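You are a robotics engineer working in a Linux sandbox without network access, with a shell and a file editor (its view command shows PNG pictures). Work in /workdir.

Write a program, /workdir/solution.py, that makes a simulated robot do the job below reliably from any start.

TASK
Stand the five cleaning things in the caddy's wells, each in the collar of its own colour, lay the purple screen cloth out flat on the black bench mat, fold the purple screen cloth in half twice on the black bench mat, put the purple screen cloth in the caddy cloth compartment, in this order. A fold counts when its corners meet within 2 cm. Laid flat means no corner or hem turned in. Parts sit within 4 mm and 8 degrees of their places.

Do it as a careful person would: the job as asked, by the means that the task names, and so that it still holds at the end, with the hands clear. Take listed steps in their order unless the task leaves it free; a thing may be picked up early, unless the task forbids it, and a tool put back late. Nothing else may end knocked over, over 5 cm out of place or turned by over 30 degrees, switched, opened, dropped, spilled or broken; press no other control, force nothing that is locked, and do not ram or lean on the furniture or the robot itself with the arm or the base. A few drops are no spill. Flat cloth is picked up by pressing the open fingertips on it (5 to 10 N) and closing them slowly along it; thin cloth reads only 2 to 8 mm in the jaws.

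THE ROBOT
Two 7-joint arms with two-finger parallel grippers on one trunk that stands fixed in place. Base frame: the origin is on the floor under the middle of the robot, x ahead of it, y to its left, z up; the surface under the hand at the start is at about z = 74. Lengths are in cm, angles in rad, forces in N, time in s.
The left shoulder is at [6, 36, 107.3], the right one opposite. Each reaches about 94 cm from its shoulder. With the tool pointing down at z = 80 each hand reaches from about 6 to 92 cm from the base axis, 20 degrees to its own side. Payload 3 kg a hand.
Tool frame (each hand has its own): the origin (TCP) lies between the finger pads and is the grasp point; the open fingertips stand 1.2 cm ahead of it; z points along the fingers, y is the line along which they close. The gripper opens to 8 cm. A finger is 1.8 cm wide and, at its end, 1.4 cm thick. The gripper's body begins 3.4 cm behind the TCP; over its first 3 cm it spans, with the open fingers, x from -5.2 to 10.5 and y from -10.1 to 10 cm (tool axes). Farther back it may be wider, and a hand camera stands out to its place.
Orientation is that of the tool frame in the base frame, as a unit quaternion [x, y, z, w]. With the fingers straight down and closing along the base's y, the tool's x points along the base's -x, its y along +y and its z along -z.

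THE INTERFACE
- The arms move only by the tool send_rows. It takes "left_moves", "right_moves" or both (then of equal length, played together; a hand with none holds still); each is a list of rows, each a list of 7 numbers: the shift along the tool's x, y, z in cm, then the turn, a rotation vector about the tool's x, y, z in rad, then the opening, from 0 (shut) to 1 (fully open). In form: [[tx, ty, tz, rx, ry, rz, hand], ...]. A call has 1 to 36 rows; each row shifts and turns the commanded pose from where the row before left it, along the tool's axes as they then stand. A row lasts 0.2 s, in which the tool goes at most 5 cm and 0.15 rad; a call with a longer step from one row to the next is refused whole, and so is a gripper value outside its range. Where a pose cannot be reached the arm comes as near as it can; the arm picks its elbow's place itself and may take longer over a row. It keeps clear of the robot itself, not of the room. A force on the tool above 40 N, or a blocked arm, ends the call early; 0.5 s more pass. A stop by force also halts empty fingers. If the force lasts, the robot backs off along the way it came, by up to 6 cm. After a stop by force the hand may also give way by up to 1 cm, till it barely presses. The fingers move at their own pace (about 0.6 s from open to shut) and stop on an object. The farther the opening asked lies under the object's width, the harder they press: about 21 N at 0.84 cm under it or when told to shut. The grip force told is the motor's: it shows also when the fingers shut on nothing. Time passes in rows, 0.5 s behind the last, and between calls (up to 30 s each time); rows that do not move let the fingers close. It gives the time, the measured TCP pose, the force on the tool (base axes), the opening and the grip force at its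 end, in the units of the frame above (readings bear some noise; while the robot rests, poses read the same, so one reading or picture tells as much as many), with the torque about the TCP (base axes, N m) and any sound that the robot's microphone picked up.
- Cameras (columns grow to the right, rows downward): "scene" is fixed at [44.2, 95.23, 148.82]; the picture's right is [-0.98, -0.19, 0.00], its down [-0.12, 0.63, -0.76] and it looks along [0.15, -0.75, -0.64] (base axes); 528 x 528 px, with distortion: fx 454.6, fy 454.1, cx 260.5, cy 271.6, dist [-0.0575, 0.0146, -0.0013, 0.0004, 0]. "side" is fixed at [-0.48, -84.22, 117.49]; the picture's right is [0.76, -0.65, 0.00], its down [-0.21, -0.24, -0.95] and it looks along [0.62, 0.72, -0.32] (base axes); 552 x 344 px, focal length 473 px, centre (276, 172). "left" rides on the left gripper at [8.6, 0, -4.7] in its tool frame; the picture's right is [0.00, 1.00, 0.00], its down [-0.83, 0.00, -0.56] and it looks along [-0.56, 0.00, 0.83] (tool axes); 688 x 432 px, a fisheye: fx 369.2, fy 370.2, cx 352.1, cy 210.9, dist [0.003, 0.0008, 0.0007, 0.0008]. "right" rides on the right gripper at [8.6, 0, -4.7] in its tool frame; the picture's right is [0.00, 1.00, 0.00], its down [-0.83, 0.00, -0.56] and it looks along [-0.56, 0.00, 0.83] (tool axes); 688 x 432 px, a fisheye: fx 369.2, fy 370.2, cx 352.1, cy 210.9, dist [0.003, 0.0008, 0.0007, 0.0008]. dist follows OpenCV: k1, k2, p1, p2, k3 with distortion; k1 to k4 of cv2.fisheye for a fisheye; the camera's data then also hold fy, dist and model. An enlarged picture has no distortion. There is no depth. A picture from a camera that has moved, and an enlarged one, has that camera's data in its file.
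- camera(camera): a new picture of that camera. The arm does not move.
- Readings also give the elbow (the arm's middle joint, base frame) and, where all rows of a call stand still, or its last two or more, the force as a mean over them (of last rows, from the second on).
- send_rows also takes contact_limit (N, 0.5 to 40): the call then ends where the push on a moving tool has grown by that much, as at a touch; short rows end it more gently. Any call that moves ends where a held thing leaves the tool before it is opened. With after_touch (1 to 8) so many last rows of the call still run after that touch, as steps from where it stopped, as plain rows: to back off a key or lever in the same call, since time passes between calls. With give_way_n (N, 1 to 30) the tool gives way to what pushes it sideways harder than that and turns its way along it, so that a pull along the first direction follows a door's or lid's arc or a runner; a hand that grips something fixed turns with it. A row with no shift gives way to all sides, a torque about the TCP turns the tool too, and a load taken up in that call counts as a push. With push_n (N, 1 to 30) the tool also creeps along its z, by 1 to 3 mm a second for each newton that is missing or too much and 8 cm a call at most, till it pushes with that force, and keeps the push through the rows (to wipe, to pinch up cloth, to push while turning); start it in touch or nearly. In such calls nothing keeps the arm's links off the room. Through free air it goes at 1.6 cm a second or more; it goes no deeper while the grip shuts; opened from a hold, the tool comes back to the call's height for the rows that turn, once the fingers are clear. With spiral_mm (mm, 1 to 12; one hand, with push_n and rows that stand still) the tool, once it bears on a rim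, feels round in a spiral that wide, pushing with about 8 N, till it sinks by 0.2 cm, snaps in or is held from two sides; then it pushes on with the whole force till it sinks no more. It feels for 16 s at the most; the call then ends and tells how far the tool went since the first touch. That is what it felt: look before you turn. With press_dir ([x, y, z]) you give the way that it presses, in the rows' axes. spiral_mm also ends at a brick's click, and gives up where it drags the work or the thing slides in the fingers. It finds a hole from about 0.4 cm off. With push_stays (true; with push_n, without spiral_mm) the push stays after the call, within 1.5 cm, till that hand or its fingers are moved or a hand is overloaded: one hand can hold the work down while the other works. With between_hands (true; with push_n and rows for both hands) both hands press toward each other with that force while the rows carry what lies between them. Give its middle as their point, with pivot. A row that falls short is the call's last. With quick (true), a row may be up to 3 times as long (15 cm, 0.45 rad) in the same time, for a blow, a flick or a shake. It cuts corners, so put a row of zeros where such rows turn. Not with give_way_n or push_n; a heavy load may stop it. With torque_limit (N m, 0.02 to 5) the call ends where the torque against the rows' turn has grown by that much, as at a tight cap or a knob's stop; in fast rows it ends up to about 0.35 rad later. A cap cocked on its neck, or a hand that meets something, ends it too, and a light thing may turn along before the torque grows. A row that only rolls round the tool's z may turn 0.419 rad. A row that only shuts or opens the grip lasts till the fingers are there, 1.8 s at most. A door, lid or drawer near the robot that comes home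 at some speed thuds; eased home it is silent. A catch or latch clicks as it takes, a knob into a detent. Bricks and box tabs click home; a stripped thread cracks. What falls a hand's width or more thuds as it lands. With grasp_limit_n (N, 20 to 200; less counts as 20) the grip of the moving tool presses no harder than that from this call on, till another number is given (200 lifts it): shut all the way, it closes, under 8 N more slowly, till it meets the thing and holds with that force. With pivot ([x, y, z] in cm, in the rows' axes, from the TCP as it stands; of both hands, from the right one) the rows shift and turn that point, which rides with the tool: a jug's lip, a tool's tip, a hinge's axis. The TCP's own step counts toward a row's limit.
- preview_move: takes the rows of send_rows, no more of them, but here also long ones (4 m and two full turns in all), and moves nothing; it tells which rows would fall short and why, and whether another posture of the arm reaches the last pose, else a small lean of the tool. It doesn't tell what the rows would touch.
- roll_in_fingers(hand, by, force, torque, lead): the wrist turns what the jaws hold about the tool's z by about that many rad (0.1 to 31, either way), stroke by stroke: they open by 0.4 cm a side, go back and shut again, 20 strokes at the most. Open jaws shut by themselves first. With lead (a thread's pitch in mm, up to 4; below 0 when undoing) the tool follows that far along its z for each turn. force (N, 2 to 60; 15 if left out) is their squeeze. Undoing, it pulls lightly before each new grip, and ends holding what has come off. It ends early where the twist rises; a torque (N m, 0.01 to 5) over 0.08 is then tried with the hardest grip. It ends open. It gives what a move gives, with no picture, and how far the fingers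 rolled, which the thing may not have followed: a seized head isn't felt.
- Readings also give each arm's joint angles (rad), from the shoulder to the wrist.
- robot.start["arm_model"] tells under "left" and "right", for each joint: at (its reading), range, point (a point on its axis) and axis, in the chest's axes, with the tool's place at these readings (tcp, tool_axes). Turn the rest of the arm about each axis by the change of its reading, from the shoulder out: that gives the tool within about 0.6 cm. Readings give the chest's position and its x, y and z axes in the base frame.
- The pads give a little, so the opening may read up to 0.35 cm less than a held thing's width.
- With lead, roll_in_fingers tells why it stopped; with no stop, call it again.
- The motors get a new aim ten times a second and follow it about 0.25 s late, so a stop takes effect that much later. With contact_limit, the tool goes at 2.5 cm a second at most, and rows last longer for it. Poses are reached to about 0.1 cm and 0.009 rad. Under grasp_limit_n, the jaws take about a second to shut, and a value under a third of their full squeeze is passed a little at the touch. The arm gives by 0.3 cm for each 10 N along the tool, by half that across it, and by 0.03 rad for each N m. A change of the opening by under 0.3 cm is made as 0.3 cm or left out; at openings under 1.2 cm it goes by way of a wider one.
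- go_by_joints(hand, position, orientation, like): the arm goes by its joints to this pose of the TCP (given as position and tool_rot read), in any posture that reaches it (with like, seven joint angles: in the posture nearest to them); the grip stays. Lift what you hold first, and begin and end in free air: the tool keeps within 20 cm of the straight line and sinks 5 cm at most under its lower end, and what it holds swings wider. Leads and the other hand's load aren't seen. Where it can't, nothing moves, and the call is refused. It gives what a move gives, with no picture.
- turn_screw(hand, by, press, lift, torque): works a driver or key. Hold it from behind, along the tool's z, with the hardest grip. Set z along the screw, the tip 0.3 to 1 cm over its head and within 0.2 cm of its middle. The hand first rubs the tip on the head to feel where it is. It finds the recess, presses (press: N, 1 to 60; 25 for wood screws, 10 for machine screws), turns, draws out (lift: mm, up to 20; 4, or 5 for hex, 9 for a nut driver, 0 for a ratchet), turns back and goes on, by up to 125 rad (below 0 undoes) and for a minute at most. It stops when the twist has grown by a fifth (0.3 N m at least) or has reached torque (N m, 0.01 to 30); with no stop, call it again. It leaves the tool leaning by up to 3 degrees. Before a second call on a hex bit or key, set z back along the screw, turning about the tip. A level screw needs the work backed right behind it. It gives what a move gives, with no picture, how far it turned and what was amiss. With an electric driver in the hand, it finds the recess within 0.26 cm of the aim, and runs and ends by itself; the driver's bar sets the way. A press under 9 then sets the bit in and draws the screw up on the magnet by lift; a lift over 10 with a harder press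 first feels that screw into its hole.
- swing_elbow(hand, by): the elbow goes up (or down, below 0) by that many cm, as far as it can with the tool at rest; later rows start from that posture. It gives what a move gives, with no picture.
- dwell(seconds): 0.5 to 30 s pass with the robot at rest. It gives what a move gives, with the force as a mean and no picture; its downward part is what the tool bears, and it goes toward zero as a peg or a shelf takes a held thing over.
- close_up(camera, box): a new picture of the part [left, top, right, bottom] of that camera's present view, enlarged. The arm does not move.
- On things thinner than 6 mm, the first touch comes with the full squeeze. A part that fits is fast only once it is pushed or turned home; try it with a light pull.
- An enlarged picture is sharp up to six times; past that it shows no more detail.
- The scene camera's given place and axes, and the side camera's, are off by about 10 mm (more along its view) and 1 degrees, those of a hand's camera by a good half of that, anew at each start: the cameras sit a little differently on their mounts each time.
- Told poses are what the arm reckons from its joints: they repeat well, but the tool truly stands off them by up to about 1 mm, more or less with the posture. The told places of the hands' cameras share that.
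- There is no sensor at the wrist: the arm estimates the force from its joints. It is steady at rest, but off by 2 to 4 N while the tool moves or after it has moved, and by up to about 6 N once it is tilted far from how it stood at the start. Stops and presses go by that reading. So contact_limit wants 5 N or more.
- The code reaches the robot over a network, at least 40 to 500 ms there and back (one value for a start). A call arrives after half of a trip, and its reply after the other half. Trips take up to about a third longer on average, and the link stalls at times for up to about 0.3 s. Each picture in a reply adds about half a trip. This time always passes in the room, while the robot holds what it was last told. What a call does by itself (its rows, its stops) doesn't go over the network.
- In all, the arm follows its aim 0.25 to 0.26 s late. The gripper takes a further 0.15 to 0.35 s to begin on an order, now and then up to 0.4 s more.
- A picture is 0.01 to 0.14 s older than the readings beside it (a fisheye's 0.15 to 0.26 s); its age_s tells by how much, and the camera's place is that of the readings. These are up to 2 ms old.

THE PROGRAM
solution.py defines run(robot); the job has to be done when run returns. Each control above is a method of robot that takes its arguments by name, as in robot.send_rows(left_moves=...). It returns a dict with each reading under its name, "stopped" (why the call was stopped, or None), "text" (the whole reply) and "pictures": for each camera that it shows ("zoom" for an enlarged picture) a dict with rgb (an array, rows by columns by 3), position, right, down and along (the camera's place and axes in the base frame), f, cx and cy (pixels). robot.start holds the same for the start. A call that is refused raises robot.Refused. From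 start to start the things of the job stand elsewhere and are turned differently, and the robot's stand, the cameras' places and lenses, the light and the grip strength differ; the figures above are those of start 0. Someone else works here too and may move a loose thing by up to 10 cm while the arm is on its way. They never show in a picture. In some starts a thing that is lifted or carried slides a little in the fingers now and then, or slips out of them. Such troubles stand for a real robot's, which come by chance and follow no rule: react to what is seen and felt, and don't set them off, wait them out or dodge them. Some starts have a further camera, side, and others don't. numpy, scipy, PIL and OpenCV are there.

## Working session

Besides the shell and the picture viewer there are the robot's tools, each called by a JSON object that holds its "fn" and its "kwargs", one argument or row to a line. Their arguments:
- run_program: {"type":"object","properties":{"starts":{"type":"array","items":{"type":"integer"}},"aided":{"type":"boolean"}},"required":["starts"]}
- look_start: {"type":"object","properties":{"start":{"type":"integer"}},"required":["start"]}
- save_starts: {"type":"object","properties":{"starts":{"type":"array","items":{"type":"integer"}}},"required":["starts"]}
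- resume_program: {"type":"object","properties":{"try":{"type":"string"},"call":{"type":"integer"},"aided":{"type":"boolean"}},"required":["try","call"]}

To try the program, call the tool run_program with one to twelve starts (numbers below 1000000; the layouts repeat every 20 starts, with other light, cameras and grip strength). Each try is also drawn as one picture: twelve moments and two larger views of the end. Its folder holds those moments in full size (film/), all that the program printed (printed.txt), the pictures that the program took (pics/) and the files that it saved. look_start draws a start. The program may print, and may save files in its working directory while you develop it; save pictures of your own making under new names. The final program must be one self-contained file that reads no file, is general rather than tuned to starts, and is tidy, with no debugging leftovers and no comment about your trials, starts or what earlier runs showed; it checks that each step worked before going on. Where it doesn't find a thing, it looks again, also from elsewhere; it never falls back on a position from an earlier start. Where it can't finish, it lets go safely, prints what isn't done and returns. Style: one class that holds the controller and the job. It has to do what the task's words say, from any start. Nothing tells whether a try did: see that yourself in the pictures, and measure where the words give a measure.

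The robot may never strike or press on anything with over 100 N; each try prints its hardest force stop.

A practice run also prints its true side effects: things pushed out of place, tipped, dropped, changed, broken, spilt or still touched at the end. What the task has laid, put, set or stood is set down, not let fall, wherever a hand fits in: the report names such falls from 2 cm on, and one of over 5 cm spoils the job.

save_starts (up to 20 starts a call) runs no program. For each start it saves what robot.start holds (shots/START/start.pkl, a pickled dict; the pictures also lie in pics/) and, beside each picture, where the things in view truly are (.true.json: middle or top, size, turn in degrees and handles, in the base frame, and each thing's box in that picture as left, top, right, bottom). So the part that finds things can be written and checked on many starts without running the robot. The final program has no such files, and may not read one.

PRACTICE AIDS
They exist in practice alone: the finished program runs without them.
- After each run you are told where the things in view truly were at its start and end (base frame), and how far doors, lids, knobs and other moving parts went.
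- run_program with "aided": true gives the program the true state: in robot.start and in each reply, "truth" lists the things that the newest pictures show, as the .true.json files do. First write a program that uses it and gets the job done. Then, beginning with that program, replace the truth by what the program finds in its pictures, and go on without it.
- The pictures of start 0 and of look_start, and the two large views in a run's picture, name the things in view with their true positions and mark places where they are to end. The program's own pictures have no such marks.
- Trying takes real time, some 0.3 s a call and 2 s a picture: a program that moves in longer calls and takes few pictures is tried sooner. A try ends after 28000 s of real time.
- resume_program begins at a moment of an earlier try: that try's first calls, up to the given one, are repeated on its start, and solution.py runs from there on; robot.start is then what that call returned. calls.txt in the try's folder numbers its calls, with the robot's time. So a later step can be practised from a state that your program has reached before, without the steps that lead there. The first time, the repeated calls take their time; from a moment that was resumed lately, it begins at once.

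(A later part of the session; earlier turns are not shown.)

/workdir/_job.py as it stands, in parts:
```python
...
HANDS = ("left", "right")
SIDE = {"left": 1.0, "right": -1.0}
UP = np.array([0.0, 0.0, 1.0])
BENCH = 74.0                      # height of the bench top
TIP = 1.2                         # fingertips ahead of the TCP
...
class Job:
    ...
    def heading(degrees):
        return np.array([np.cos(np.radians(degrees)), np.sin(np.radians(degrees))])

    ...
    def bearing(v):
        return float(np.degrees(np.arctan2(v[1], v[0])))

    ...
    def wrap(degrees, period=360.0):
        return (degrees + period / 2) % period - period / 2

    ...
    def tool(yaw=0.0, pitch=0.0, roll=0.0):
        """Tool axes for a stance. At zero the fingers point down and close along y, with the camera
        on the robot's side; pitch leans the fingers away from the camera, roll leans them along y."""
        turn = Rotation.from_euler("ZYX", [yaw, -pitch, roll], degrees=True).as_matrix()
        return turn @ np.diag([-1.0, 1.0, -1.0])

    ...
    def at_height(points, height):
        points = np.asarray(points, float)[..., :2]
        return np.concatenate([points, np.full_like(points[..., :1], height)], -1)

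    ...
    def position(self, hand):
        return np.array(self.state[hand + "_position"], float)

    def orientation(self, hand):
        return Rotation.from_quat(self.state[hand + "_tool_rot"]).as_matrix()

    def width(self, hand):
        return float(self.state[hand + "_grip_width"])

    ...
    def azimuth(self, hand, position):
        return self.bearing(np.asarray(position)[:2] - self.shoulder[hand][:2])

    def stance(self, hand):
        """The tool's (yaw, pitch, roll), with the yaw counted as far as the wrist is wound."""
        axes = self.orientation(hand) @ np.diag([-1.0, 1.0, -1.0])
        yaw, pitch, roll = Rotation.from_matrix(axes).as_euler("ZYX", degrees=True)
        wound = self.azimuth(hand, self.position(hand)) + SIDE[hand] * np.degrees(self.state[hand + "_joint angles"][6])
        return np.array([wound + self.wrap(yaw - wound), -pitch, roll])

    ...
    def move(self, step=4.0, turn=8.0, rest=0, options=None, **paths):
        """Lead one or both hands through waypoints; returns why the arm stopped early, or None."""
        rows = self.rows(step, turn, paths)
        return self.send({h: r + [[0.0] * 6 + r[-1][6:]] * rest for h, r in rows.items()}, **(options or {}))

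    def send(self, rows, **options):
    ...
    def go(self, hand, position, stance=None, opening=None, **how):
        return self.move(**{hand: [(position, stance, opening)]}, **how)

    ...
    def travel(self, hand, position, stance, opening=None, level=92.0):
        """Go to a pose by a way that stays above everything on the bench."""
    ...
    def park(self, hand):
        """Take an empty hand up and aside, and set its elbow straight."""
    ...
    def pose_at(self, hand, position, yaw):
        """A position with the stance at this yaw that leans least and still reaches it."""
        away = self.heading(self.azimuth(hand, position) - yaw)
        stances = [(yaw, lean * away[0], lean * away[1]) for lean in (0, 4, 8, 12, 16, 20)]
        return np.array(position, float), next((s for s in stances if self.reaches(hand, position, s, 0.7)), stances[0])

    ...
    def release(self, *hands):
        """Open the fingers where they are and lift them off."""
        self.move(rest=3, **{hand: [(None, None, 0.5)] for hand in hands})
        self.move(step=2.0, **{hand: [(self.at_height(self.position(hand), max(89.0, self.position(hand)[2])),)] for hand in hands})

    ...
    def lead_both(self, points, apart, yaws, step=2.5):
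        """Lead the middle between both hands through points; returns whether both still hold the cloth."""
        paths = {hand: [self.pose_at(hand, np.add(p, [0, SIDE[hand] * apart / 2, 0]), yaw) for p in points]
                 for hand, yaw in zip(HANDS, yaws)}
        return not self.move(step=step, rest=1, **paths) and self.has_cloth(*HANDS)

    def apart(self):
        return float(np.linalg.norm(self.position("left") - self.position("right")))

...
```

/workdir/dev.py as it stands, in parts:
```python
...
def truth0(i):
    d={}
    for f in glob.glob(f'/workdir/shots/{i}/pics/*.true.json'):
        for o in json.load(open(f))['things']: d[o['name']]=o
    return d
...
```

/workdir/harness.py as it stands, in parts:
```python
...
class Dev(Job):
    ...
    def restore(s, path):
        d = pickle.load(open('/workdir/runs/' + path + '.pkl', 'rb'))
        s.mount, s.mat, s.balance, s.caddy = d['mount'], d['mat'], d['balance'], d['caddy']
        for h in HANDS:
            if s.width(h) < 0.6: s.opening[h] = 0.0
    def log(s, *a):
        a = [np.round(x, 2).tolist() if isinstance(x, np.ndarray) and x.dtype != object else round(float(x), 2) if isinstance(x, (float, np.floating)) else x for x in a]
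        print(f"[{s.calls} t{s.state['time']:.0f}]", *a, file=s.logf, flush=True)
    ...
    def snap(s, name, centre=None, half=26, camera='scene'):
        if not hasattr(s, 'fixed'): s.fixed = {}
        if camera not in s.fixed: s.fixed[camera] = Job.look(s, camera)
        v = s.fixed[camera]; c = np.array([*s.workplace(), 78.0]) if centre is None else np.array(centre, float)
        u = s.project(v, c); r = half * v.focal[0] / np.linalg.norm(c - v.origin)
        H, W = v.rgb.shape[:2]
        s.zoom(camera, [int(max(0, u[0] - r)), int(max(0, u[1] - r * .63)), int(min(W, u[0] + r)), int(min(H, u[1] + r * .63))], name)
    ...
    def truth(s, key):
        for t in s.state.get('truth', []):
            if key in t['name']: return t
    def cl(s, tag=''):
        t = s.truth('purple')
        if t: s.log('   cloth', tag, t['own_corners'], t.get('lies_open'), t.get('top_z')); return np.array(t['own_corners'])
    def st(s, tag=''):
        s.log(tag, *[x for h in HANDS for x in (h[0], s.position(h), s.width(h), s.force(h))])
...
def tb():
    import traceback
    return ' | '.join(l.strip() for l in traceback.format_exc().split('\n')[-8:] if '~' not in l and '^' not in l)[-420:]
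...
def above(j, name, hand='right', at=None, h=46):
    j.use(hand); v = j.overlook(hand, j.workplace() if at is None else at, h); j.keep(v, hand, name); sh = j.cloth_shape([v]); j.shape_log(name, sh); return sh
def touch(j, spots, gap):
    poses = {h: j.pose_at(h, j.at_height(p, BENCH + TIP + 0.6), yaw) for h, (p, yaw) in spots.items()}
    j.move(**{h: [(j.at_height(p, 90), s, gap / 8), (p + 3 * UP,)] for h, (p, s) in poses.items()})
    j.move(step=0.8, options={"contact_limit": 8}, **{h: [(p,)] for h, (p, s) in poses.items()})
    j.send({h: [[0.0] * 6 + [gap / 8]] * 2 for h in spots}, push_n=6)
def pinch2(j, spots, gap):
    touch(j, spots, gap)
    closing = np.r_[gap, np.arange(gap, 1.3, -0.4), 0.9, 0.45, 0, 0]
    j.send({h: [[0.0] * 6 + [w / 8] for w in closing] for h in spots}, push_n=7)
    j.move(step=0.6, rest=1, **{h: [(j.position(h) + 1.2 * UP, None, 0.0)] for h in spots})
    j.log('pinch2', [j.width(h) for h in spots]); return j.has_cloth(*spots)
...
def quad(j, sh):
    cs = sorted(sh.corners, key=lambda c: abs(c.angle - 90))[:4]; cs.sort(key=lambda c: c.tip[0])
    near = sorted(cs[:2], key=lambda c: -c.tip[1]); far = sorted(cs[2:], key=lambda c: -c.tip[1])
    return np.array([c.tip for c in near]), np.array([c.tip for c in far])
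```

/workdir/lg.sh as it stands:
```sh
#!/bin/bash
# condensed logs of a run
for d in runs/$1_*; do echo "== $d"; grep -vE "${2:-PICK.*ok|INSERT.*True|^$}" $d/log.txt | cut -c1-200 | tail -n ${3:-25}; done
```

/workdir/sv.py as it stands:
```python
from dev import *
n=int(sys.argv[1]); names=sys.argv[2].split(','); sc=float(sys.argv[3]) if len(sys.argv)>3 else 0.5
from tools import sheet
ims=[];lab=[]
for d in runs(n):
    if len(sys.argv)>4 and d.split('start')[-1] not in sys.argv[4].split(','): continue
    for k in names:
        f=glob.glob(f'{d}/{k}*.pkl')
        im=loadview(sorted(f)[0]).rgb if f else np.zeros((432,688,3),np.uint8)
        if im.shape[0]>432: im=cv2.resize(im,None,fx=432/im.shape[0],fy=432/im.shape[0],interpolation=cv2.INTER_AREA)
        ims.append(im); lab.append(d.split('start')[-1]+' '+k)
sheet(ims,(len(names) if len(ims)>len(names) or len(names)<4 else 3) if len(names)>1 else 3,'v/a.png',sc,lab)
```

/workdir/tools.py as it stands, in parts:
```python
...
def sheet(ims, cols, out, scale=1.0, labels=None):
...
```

{"fn": "resume_program", "kwargs": {
  "try": "018_start2",
  "call": 78
}}

```text
start 2: the program ran to its end; ended at 184 s after 5 calls; force stops 0; side effects: none; picture: runs/023_start2/film.png
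truly, at the start (base frame, cm): blue screen spray middle [50.7, -37.6, 79.5], turned -101.0 degrees; red screen brush middle [47.1, 37.7, 78.5], turned -71.0 degrees; green polish jar middle [51.1, 57.5, 76.9], turned -166.0 degrees; yellow swab tube middle [52.6, -44.4, 78.0], turned 46.0 degrees; orange dust blower middle [86.7, -31.6, 79.2], turned -87.0 degrees; purple screen cloth middle [60.8, -35.6, 76.1], its own corners [[55.7, -24.7, 75.7], [60.4, -33.3, 74.1], [66.3, -41.8, 74.1], [66.5, -28.1, 74.2]], 23% lying open; black bench mat top [66.4, 1.0, 74.0], turned -90.0 degrees; caddy cloth compartment top [62.6, 43.5, 74.5], turned 90.0 degrees; screen care caddy middle [65.2, 43.5, 75.5], turned -90.0 degrees
truly, at the end (base frame, cm): blue screen spray middle [50.7, -37.6, 79.5], turned -101.0 degrees; red screen brush middle [47.1, 37.7, 78.5], turned -71.0 degrees; green polish jar middle [51.1, 57.5, 76.9], turned -166.0 degrees; yellow swab tube middle [52.6, -44.4, 78.0], turned 46.0 degrees; orange dust blower middle [86.7, -31.6, 79.2], turned -87.0 degrees; purple screen cloth middle [62.6, 0.3, 74.1], its own corners [[78.6, -14.8, 74.1], [47.0, -15.1, 74.1], [47.1, 16.0, 74.1], [78.1, 15.4, 75.5]], 100% lying open; black bench mat top [66.4, 1.0, 74.0], turned -90.0 degrees; caddy cloth compartment top [62.6, 43.5, 74.5], turned 90.0 degrees; screen care caddy middle [65.2, 43.5, 75.5], turned -90.0 degrees; caddy leaflet middle [89.6, 54.0, 87.3], turned -90.0 degrees; green job board middle [70.7, 1.0, 44.0], turned -90.0 degrees
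```

```bash
cd /workdir && python3 sv.py 23 b0,b1 0.9
```

```text
(no output)
```

View /workdir/v/a.png

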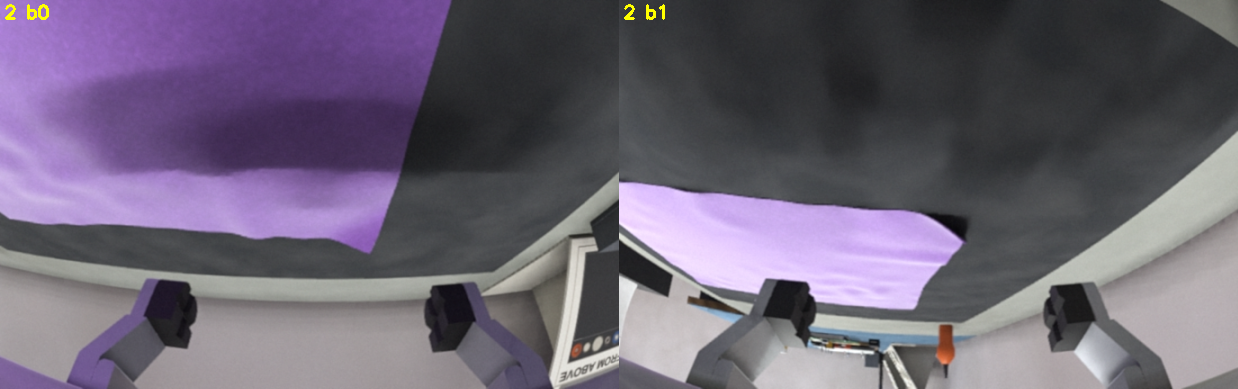

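```bash
cd /workdir && cat >> harness.py <<'E'
def plough(j, h, hem, inward, gap=4.5, bite=3.0):
    yaw = j.bearing(inward) - 90
    mid = j.azimuth(h, hem) - SIDE[h] * 45
    yaw = mid + j.wrap(yaw - mid, 180)
    touch(j, {h: (hem + inward * (bite - gap / 2), yaw)}, gap)
    ws = np.r_[gap, np.arange(gap, 1.3, -0.4), 0.9, 0.45, 0, 0]
    way = np.r_[inward, 0] @ j.orientation(h)
    j.send({h: [[*(way * dd).tolist(), 0, 0, 0, w / 8] for w, dd in zip(ws, -np.diff(np.r_[gap, ws]) / 2)]}, push_n=7)
    j.go(h, j.position(h) + 1.2 * UP, opening=0.0, step=0.6, rest=1)
    j.log('plough', j.width(h), j.position(h)); j.cl()
    return yaw
def leaning(j, yaw, toward, lean):
    a = j.heading(j.bearing(toward) - yaw)
    return (yaw, lean * a[0], lean * a[1])
E
cat > exp3.py <<'E'
def run(robot):
    j = Dev(robot); j.restore('015_start2/a6')
    try:
        j.park('left'); X = np.array([1.0, 0]); y = 2.1
        yaw = plough(j, 'right', np.array([57.0, y]), X, 6.0, 4.5)
        sr = leaning(j, yaw, X, 45)
        p = j.position('right'); j.move(right=[([p[0], y, 79.6],), (None, sr)], step=1); j.cl('leaned')
        j.snap('b0', [65, 2, 77], 22)
        pinch2(j, {'left': ([71.3, y], -180)}, 4.5); j.cl(); j.snap('b1', [65, 2, 77], 22)
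        sl = j.stance('left'); xl, xr = j.position('left')[0], j.position('right')[0] - 1
        def both(pts): return j.move(step=1.5, rest=1, left=[([xl, a, b], sl) for a, b in pts], right=[([xr, a, max(b, 79.6)], sr) for a, b in pts])
        both([(y, 80), (y, 93), (y - 8, 93)]); j.cl('hang'); j.snap('b2', [65, -6, 85], 22); j.st()
        both([(y - 8, 90.5), (y + 1, 82), (y + 7, 79.6), (y + 9, 76.2)]); j.cl('laid')
        j.release('left'); j.park('left')
        j.move(right=[(None, (yaw, 0, 0)), ([xr, y + 9, 76.2],)], step=1); j.release('right')
        sh = above(j, 'b5', 'left', [65, 4], h=28)
    except Exception as e:
        j.log(tb())
E
python3 dev.py exp3.py
```

```text
(no output)
```

{"fn": "resume_program", "kwargs": {
  "try": "020_start2",
  "call": 101,
  "aided": true
}}

```text
start 2: the program ran to its end; ended at 285 s after 28 calls; force stops 0; side effects: none; picture: runs/024_start2/film.png
truly, at the start (base frame, cm): blue screen spray middle [50.7, -37.6, 79.5], turned -101.0 degrees; red screen brush middle [47.1, 37.7, 78.5], turned -71.0 degrees; green polish jar middle [51.1, 57.5, 76.9], turned -166.0 degrees; yellow swab tube middle [52.6, -44.4, 78.0], turned 46.0 degrees; orange dust blower middle [86.7, -31.6, 79.2], turned -87.0 degrees; purple screen cloth middle [60.8, -35.6, 76.1], its own corners [[55.7, -24.7, 75.7], [60.4, -33.3, 74.1], [66.3, -41.8, 74.1], [66.5, -28.1, 74.2]], 23% lying open; black bench mat top [66.4, 1.0, 74.0], turned -90.0 degrees; caddy cloth compartment top [62.6, 43.5, 74.5], turned 90.0 degrees; screen care caddy middle [65.2, 43.5, 75.5], turned -90.0 degrees
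truly, at the end (base frame, cm): blue screen spray middle [50.7, -37.6, 79.5], turned -101.0 degrees; red screen brush middle [47.1, 37.7, 78.5], turned -71.0 degrees; green polish jar middle [51.1, 57.5, 76.9], turned -166.0 degrees; yellow swab tube middle [52.6, -44.4, 78.0], turned 46.0 degrees; orange dust blower middle [86.7, -31.6, 79.2], turned -87.0 degrees; purple screen cloth middle [62.8, 3.2, 75.0], its own corners [[59.0, -13.4, 74.1], [57.1, -1.1, 74.1], [52.9, 6.1, 74.2], [60.6, 12.8, 74.8]], 31% lying open; black bench mat top [66.4, 1.0, 74.0], turned -90.0 degrees; caddy cloth compartment top [62.6, 43.5, 74.5], turned 90.0 degrees; screen care caddy middle [65.2, 43.5, 75.5], turned -90.0 degrees
```

```bash
cd /workdir && ./lg.sh 024 zzz; python3 sv.py 24 b0,b1,b2,b5 0.7
```

```text
== runs/024_start2
[6 t238] plough 0.21 [61.53, 2.03, 76.19]
[6 t238]    cloth  [[58.9, -13.4, 74.1], [56.5, -11.6, 74.1], [55.9, 14.9, 74.1], [60.5, 16.1, 74.1]] 0.47 77.1
[7 t241]    cloth leaned [[58.9, -13.4, 74.1], [55.4, -9.5, 74.1], [55.5, 12.6, 74.1], [60.5, 16.1, 74.1]] 0.46 80.3
[10 t248] NOTE ['left hand out of reach, approached as far as the arm can: row 26 (row 26: the arm would meet the other arm; short by 1.1 cm and 0.0 rad)']
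[11 t249] NOTE ['left hand out of reach, approached as far as the arm can: row 1 (row 1: the arm would meet the other arm; short by 0.6 cm and 0.0 rad)']
[12 t250] NOTE ["left hand out of reach, approached as far as the arm can: row 1 (row 1: the arm would meet the robot's body; short by 0.0 cm and 0.0 rad)"]
[13 t250] NOTE ["left hand out of reach, approached as far as the arm can: row 1 (row 1: the arm would meet the robot's body; short by 0.0 cm and 0.0 rad)"]
[14 t252] pinch2 [0.0]
[14 t252]    cloth  [[59.0, -13.4, 74.1], [55.4, -9.5, 74.1], [55.6, 12.6, 74.1], [60.5, 16.1, 74.1]] 0.46 80.3
[16 t256]    cloth hang [[59.0, -13.4, 74.1], [55.9, -6.8, 81.2], [56.6, -6.4, 81.3], [58.1, 12.3, 75.1]] 0.22 93.6
[17 t256]  l [71.19, -5.88, 92.94] 0.0 [0.7, -0.2, 1.1] r [60.51, -5.9, 92.97] 0.21 [-0.6, 0.8, 0.6]
[18 t260] NOTE ['left hand out of reach, approached as far as the arm can: row 17 (row 17: the arm would meet the other arm; short by 1.3 cm and 0.0 rad)']
[18 t260]    cloth laid [[59.0, -13.4, 74.1], [57.0, -0.9, 74.1], [53.1, 5.8, 74.1], [59.8, 12.6, 76.2]] 0.28 80.1
[28 t285] b5 area 319 [([59.1, -13.6], 90, 0.5), ([64.8, -13.8], 112, 1.8), ([73.1, 6.9], 94, 1.7), ([61.2, 15.8], 104, 2.4)]
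[28 t285]    cloth  [[59.0, -13.4, 74.1], [57.1, -1.1, 74.1], [52.9, 6.1, 74.2], [60.6, 12.8, 74.8]] 0.31 78.1
```

View /workdir/v/a.png

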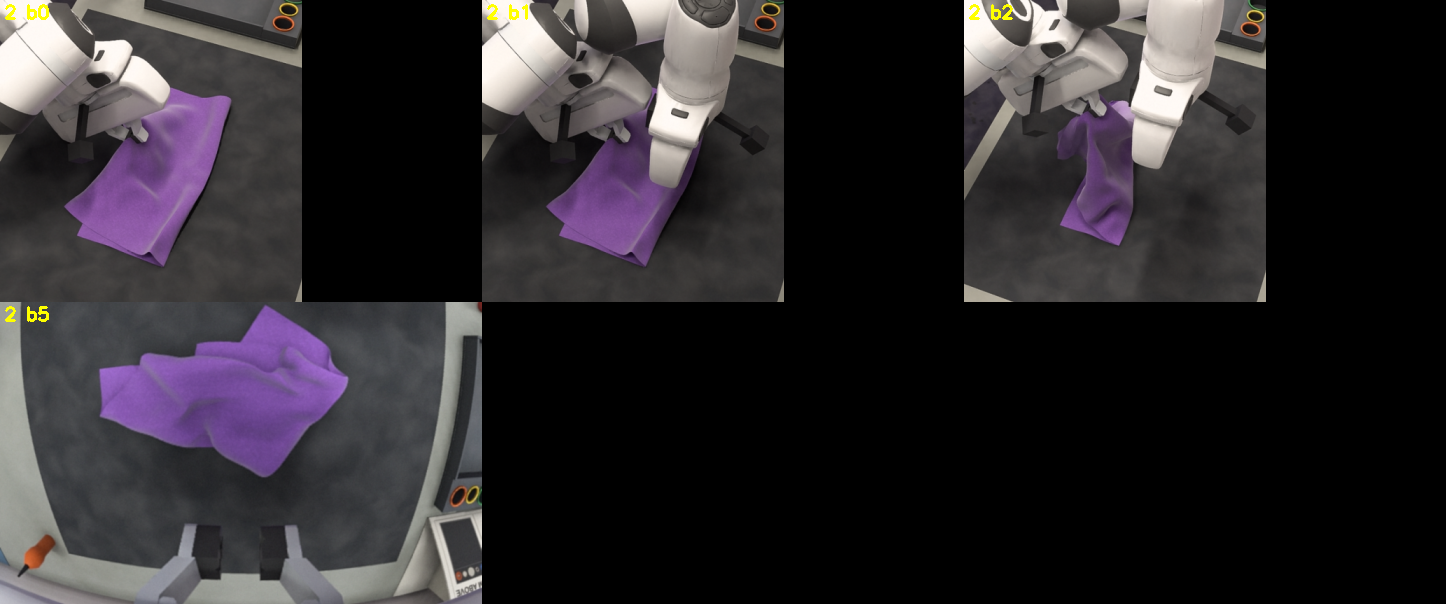

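```bash
cd /workdir
cat > exp3.py <<'E'
def stroke(j, p, gap, lift=1.2, yaw=0, n=7):
    h = 'left'
    pos, st = j.pose_at(h, j.at_height(p, BENCH + TIP + 0.6), yaw)
    j.move(left=[(j.at_height(pos, 80), st, gap / 8), (pos,)], step=2)
    c0 = np.array(j.truth('purple')['own_corners'])
    j.send({h: [[0.0] * 6 + [w / 8] for w in np.r_[gap, gap, gap, np.arange(gap, 1.3, -0.4), 0.9, 0.45, 0, 0]]}, push_n=n)
    j.go(h, j.position(h) + lift * UP, opening=0.0, step=0.6, rest=1); w = j.width(h)
    c1 = np.array(j.truth('purple')['own_corners'])
    j.log('stroke', p, gap, 'w', w, 'moved', np.round((c1 - c0)[:, :2], 1))
def run(robot):
    j = Dev(robot); j.restore('015_start2/a6')
    try:
        j.travel('left', np.array([70, 2, 90.]), (0, 0), 0.5); y = 2.1
        for k, x in enumerate((70.5, 66.5, 63, 60.3)):
            stroke(j, [x, y], 5.0)
            j.snap(f'b{k}', [65, 2, 76], 16)
            j.move(rest=2, left=[(None, None, 0.3)]); j.go('left', j.at_height(j.position('left'), 80), step=2)
        sh = above(j, 'b5', 'left', [65, 2], h=28)
    except Exception as e:
        j.log(tb())
E
python3 dev.py exp3.py
```

```text
(no output)
```

{"fn": "resume_program", "kwargs": {
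  "try": "020_start2",
  "call": 101,
  "aided": true
}}

```text
start 2: the program ran to its end; ended at 280 s after 28 calls; force stops 0; side effects: none; picture: runs/025_start2/film.png
truly, at the start (base frame, cm): blue screen spray middle [50.7, -37.6, 79.5], turned -101.0 degrees; red screen brush middle [47.1, 37.7, 78.5], turned -71.0 degrees; green polish jar middle [51.1, 57.5, 76.9], turned -166.0 degrees; yellow swab tube middle [52.6, -44.4, 78.0], turned 46.0 degrees; orange dust blower middle [86.7, -31.6, 79.2], turned -87.0 degrees; purple screen cloth middle [60.8, -35.6, 76.1], its own corners [[55.7, -24.7, 75.7], [60.4, -33.3, 74.1], [66.3, -41.8, 74.1], [66.5, -28.1, 74.2]], 23% lying open; black bench mat top [66.4, 1.0, 74.0], turned -90.0 degrees; caddy cloth compartment top [62.6, 43.5, 74.5], turned 90.0 degrees; screen care caddy middle [65.2, 43.5, 75.5], turned -90.0 degrees
truly, at the end (base frame, cm): blue screen spray middle [50.7, -37.6, 79.5], turned -101.0 degrees; red screen brush middle [47.1, 37.7, 78.5], turned -71.0 degrees; green polish jar middle [51.1, 57.5, 76.9], turned -166.0 degrees; yellow swab tube middle [52.6, -44.4, 78.0], turned 46.0 degrees; orange dust blower middle [86.7, -31.6, 79.2], turned -87.0 degrees; purple screen cloth middle [64.7, 1.7, 74.7], its own corners [[59.5, -11.9, 74.1], [57.6, -8.4, 74.1], [53.9, 9.4, 74.1], [61.2, 14.5, 74.1]], 42% lying open; black bench mat top [66.4, 1.0, 74.0], turned -90.0 degrees; caddy cloth compartment top [62.6, 43.5, 74.5], turned 90.0 degrees
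```

```bash
cd /workdir && ./lg.sh 025 zzz; python3 sv.py 25 b0,b1,b2,b3,b5 0.7
```

```text
== runs/025_start2
[4 t237] stroke [70.5, 2.1] 5.0 w 0.18 moved [[0.8, 0.2], [1.0, 0.3], [0.9, -0.6], [0.7, -0.2]]
[11 t249] stroke [66.5, 2.1] 5.0 w 0.24 moved [[0.0, 1.0], [0.1, 2.3], [0.0, -1.7], [0.3, -1.0]]
[17 t259] stroke [63, 2.1] 5.0 w 0.24 moved [[-0.2, 0.5], [-0.3, 1.7], [-1.4, -2.7], [-0.1, -0.3]]
[23 t276] stroke [60.3, 2.1] 5.0 w 0.34 moved [[-0.1, 0.1], [-0.6, 1.1], [-2.3, -4.1], [-0.1, -0.3]]
[28 t280] b5 area 427 [([60.2, -12.1], 114, 2.9), ([71.9, -11.6], 100, 1.2), ([72.5, 15.4], 80, 1.2), ([61.6, 16.2], 120, 2.7), ([53.9, 9.5], 88, 0.8)]
[28 t280]    cloth  [[59.5, -11.9, 74.1], [57.6, -8.4, 74.1], [53.9, 9.4, 74.1], [61.2, 14.5, 74.1]] 0.42 78.3
```

```bash
cd /workdir
python3 - <<'E'
from dev import *
for i in range(20):
    t=truth0(i); m=t.get('black bench mat'); print(i, m and m['top'][:2], end='; ')
E
python3 -c "
from tools import *
import glob
ims=[np.array(Image.open(f).convert('RGB')) for f in ['start0/pics/000_scene.png','start0/pics/000_side.png']]
sheet(ims,2,'v/a.png',1.0)"
```

```text
0 [66.5, -4.0]; 1 [71.5, -4.0]; 2 [66.4, 1.0]; 3 [71.4, 11.0]; 4 [66.4, 1.0]; 5 [61.5, -9.0]; 6 [61.5, -4.0]; 7 [66.4, 1.0]; 8 [61.5, -4.0]; 9 [56.4, -9.0]; 10 [71.4, 11.0]; 11 [66.4, 1.0]; 12 [71.4, 6.0]; 13 [66.5, -9.0]; 14 [66.4, 1.0]; 15 [66.4, 1.0]; 16 [66.4, 1.0]; 17 [61.5, -4.0]; 18 [66.4, 1.0]; 19 [71.4, 6.0]; 
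```

View /workdir/v/a.png

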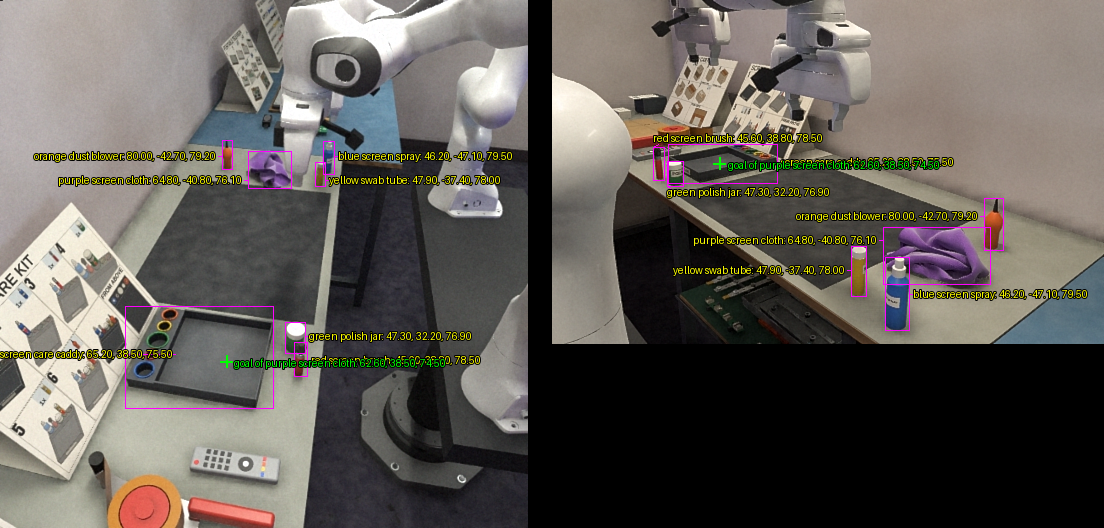

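```bash
cd /workdir && cat >> harness.py <<'E'
def scoop(j, h, edge, y, lean=62, gap=6.0):
    X = np.array([1.0, 0]); yaw = -SIDE[h] * 90; st = leaning(j, yaw, X, lean)
    z = j.tool(*st)[:, 2]; u = np.array([-z[2], 0, z[0]])
    tcp = lambda x, zz, g=gap: np.array([edge + x, y, zz]) - TIP * z + g / 2 * u
    j.move(**{h: [(np.array([edge - 6, y, 92.]), (yaw, 0, 0), gap / 8), (tcp(-5, 82), st), (tcp(-5, 70.8),)]}, step=3)
    j.move(**{h: [(tcp(-0.6, 70.8),)]}, step=0.8, options={'contact_limit': 8})
    j.move(**{h: [(tcp(-0.6, 75.5),), (tcp(0.2, 75.5),)]}, step=0.5)
    j.move(**{h: [(tcp(0.2, 75.5, g), None, g / 8) for g in np.r_[np.arange(gap, 0.1, -0.75), 0]]}, step=1, rest=3)
    j.log('scoop', j.width(h), j.position(h)); j.cl()
    return st
def rollgrab(j, h, pin, outward, gap=5.5, lean=0):
    yaw = j.bearing(outward) - 90
    mid = j.azimuth(h, pin) - SIDE[h] * 45
    yaw = mid + j.wrap(yaw - mid, 180)
    touch(j, {h: (pin + outward * gap / 2, yaw)}, gap)
    ws = np.r_[gap, np.arange(gap, 1.3, -0.5), 0.9, 0.45, 0, 0]
    way = np.r_[-outward, 0] @ j.orientation(h)
    j.send({h: [[*(way * dd).tolist(), 0, 0, 0, w / 8] for w, dd in zip(ws, -np.diff(np.r_[gap, ws]) / 2)]}, push_n=5)
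    j.go(h, j.position(h) + 1.0 * UP, opening=0.0, step=0.6, rest=1)
    j.log('rollgrab', j.width(h), j.position(h)); j.cl()
    return yaw
E
cat > exp3.py <<'E'
def run(robot):
    j = Dev(robot); j.restore('015_start2/a6')
    try:
        yaws = (-90, 90); e = j.mat[0] - 25.5; X = np.array([1.0, 0])
        sh = above(j, 'b0'); near, far = quad(j, sh)
        mid = (near + far) / 2
        pinch2(j, {h: (m + [0, -SIDE[h] * 2], yaw) for h, m, yaw in zip(HANDS, mid, yaws)}, 4.5)
        x0, y0 = mid.mean(0); ap = j.apart()
        j.lead_both([[x0, y0, 93.0], [e - 3, y0, 93.0], [e - 3, y0, 83], [e + 5, y0, 77.5]], ap, yaws, 1.5); j.cl('hang')
        j.move(step=1, rest=1, **{h: [([e + 9, j.position(h)[1], 76.3], leaning(j, yaw, -X, 22)), ([e + 12.3, j.position(h)[1], 76.0],)] for h, yaw in zip(HANDS, yaws)}); j.cl('laid')
        j.release(*HANDS)
        sh = above(j, 'b1', 'left', [e + 8, y0], h=28); j.snap('b2', [e, y0, 75], 20)
        st = scoop(j, 'right', e, y0); j.snap('b3', [e + 3, y0, 76], 16)
        j.go('right', j.position('right') + 5 * UP, step=1); j.cl('lifted'); j.snap('b4', [e + 3, y0, 76], 16)
    except Exception as e:
        j.log(tb())
E
python3 dev.py exp3.py
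```

```text
(no output)
```

{"fn": "resume_program", "kwargs": {
  "try": "018_start2",
  "call": 78,
  "aided": true
}}

```text
start 2: the program ran to its end; ended at 230 s after 25 calls; force stops 0; side effects: sc cloth is still touched; picture: runs/026_start2/film.png
truly, at the start (base frame, cm): blue screen spray middle [50.7, -37.6, 79.5], turned -101.0 degrees; red screen brush middle [47.1, 37.7, 78.5], turned -71.0 degrees; green polish jar middle [51.1, 57.5, 76.9], turned -166.0 degrees; yellow swab tube middle [52.6, -44.4, 78.0], turned 46.0 degrees; orange dust blower middle [86.7, -31.6, 79.2], turned -87.0 degrees; purple screen cloth middle [60.8, -35.6, 76.1], its own corners [[55.7, -24.7, 75.7], [60.4, -33.3, 74.1], [66.3, -41.8, 74.1], [66.5, -28.1, 74.2]], 23% lying open; black bench mat top [66.4, 1.0, 74.0], turned -90.0 degrees; caddy cloth compartment top [62.6, 43.5, 74.5], turned 90.0 degrees; screen care caddy middle [65.2, 43.5, 75.5], turned -90.0 degrees
truly, at the end (base frame, cm): blue screen spray middle [50.7, -37.6, 79.5], turned -101.0 degrees; red screen brush middle [47.1, 37.7, 78.5], turned -71.0 degrees; green polish jar middle [51.1, 57.5, 76.9], turned -166.0 degrees; yellow swab tube middle [52.6, -44.4, 78.0], turned 46.0 degrees; orange dust blower middle [86.7, -31.6, 79.2], turned -87.0 degrees; purple screen cloth middle [45.0, 0.4, 75.6], its own corners [[36.9, -11.7, 72.1], [36.9, -11.6, 72.9], [36.2, 11.9, 73.1], [38.4, 11.4, 71.3]], 45% lying open; black bench mat top [66.4, 1.0, 74.0], turned -90.0 degrees; caddy cloth compartment top [62.6, 43.5, 74.5], turned 90.0 degrees; green feed bar middle [46.9, 14.0, 45.7], turned 0.0 degrees
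```

```bash
cd /workdir && ./lg.sh 026 zzz; python3 sv.py 26 b1,b2,b3,b4 0.7
```

```text
== runs/026_start2
[2 t175] b0 area 999 [([46.8, -15.4], 99, 1.5), ([78.7, -15.0], 89, 0.7), ([78.8, 16.1], 93, 1.0), ([47.0, 16.3], 88, 1.0)]
[2 t175]    cloth  [[78.6, -14.8, 74.1], [47.0, -15.1, 74.1], [47.1, 16.0, 74.1], [78.1, 15.4, 75.5]] 1.0 75.5
[7 t188] pinch2 [0.19, 0.19]
[9 t198]    cloth hang [[42.1, -15.2, 66.0], [40.9, -15.1, 66.0], [40.9, 16.1, 65.7], [42.8, 15.5, 66.7]] 0.24 77.8
[10 t201]    cloth laid [[39.1, -15.3, 72.7], [39.1, -15.1, 73.3], [39.3, 16.2, 72.8], [39.8, 15.9, 72.3]] 0.49 76.3
[16 t214] b1 area 457 [([39.9, -15.0], 94, 2.3), ([54.5, -15.3], 91, 0.7), ([54.5, 16.3], 83, 1.4), ([39.9, 16.3], 95, 1.1)]
[16 t214]    cloth  [[39.3, -15.4, 72.4], [39.2, -15.1, 73.0], [39.5, 16.2, 72.6], [40.0, 15.9, 72.1]] 0.49 74.7
[22 t228] scoop 0.21 [40.17, 0.58, 76.11]
[22 t228]    cloth  [[39.0, -14.3, 72.1], [38.7, -14.3, 73.2], [38.6, 15.4, 73.0], [39.4, 15.3, 72.2]] 0.49 77.0
[24 t230]    cloth lifted [[36.9, -11.8, 72.2], [37.0, -11.6, 72.8], [36.2, 11.9, 73.1], [38.4, 11.4, 71.3]] 0.45 81.8
```

View /workdir/v/a.png

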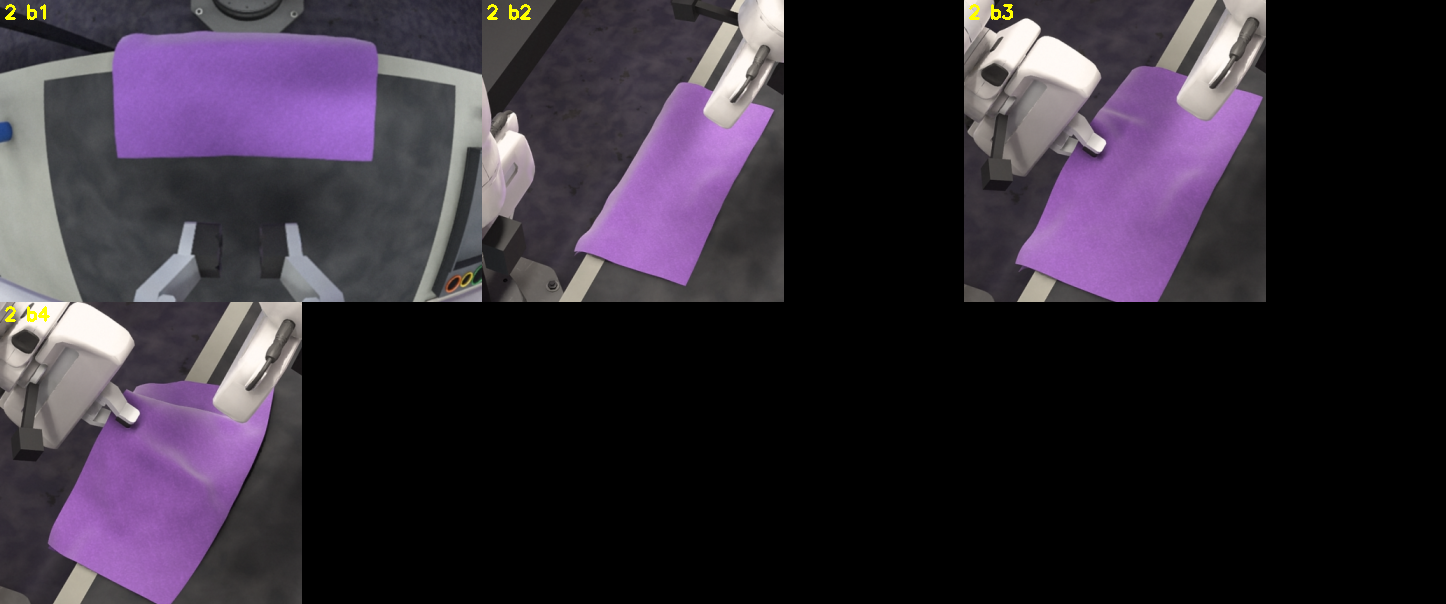

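```bash
cd /workdir
cat > exp3.py <<'E'
def run(robot):
    j = Dev(robot); j.restore('015_start2/a6')
    try:
        e = j.mat[0] - 25.5; X = np.array([1.0, 0]); y = j.position('right')[1]; sr = j.stance('right'); j.log(sr)
        pinch2(j, {'left': ([54.0, y], -180)}, 4.5); j.cl(); j.snap('b0', [e + 7, y, 76], 18)
        sl = j.stance('left'); xl, xr = j.position('left')[0], j.position('right')[0]
        def both(pts, sl=sl, sr=sr): return j.move(step=1.5, rest=1, left=[([xl + d, a, b], sl) for d, a, b in pts], right=[([xr + d, a, max(b, 77)], sr) for d, a, b in pts])
        both([(0, y, 93), (0, y - 8, 93)]); j.cl('hang'); j.snap('b1', [e + 7, y - 8, 85], 18); j.st()
        both([(0, y - 8, 90), (0, y + 1, 82)]); j.cl('mid')
        both([(2, y + 7, 78), (6, y + 12, 76.2)], sl=leaning(j, -180, [0, -1], 20), sr=(180, -58, 0)); j.cl('laid'); j.snap('b2', [e + 12, y + 4, 76], 18); j.st()
        j.move(rest=3, left=[(None, None, 0.4)], right=[(None, None, 0.15)])
        j.move(step=1, left=[(j.position('left') + [0, 0, 6],)], right=[(j.position('right') - 5 * j.orientation('right')[:, 2],)])
        j.move(left=[(j.at_height(j.position('left'), 92),)], right=[(j.at_height(j.position('right'), 92),)])
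        sh = above(j, 'b5', 'left', [e + 12, y + 4], h=28)
    except Exception as e:
        j.log(tb())
E
python3 dev.py exp3.py
```

```text
(no output)
```

{"fn": "resume_program", "kwargs": {
  "try": "026_start2",
  "call": 100,
  "aided": true
}}

```text
start 2: the program ran to its end; ended at 273 s after 18 calls; force stops 0; side effects: none; picture: runs/027_start2/film.png
truly, at the start (base frame, cm): blue screen spray middle [50.7, -37.6, 79.5], turned -101.0 degrees; red screen brush middle [47.1, 37.7, 78.5], turned -71.0 degrees; green polish jar middle [51.1, 57.5, 76.9], turned -166.0 degrees; yellow swab tube middle [52.6, -44.4, 78.0], turned 46.0 degrees; orange dust blower middle [86.7, -31.6, 79.2], turned -87.0 degrees; purple screen cloth middle [60.8, -35.6, 76.1], its own corners [[55.7, -24.7, 75.7], [60.4, -33.3, 74.1], [66.3, -41.8, 74.1], [66.5, -28.1, 74.2]], 23% lying open; black bench mat top [66.4, 1.0, 74.0], turned -90.0 degrees; caddy cloth compartment top [62.6, 43.5, 74.5], turned 90.0 degrees; screen care caddy middle [65.2, 43.5, 75.5], turned -90.0 degrees
truly, at the end (base frame, cm): blue screen spray middle [50.7, -37.6, 79.5], turned -101.0 degrees; red screen brush middle [47.1, 37.7, 78.5], turned -71.0 degrees; green polish jar middle [51.1, 57.5, 76.9], turned -166.0 degrees; yellow swab tube middle [52.6, -44.4, 78.0], turned 46.0 degrees; orange dust blower middle [86.7, -31.6, 79.2], turned -87.0 degrees; purple screen cloth middle [50.5, 7.2, 74.8], its own corners [[43.5, -0.7, 74.9], [44.0, 1.3, 75.4], [39.2, 4.8, 74.1], [43.7, 3.0, 75.7]], 29% lying open; black bench mat top [66.4, 1.0, 74.0], turned -90.0 degrees; caddy cloth compartment top [62.6, 43.5, 74.5], turned 90.0 degrees; screen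 care caddy middle [65.2, 43.5, 75.5], turned -90.0 degrees
```

```bash
cd /workdir && ./lg.sh 027 zzz; python3 sv.py 27 b0,b1,b2,b5 0.7
```

```text
== runs/027_start2
[0 t228] [89.88, 0.26, -62.16]
[5 t243] pinch2 [0.14]
[5 t243]    cloth  [[39.9, -14.5, 73.4], [40.3, -14.4, 74.0], [39.7, 15.5, 73.6], [40.0, 15.5, 73.0]] 0.47 77.0
[8 t248]    cloth hang [[38.0, -7.0, 79.1], [37.6, -8.4, 79.9], [36.9, -4.1, 81.2], [38.6, -5.1, 79.6]] 0.12 93.7
[9 t248]  l [54.0, -7.41, 93.02] 0.14 [1.0, 0.8, 1.2] r [40.17, -7.31, 93.08] 0.21 [-0.2, 0.3, 2.4]
[10 t251]    cloth mid [[38.4, -6.7, 71.9], [38.1, -6.8, 72.7], [37.4, 1.5, 72.2], [38.7, -2.6, 73.5]] 0.24 82.7
[11 t257]    cloth laid [[43.6, -0.5, 74.7], [44.1, 2.0, 75.5], [39.3, 5.0, 74.0], [43.9, 3.1, 75.8]] 0.28 80.1
[12 t257]  l [60.07, 12.6, 76.21] 0.14 [-0.1, -0.6, 0.6] r [46.17, 12.53, 76.93] 0.22 [-1.3, 0.2, 2.3]
[18 t273] b5 area 290 [([44.0, -0.9], 110, 3.0), ([59.3, -2.0], 90, 0.6), ([58.3, 14.7], 114, 2.5), ([44.0, 16.7], 86, 1.0)]
[18 t273]    cloth  [[43.5, -0.7, 74.9], [44.0, 1.3, 75.4], [39.2, 4.8, 74.1], [43.7, 3.0, 75.7]] 0.29 77.7
```

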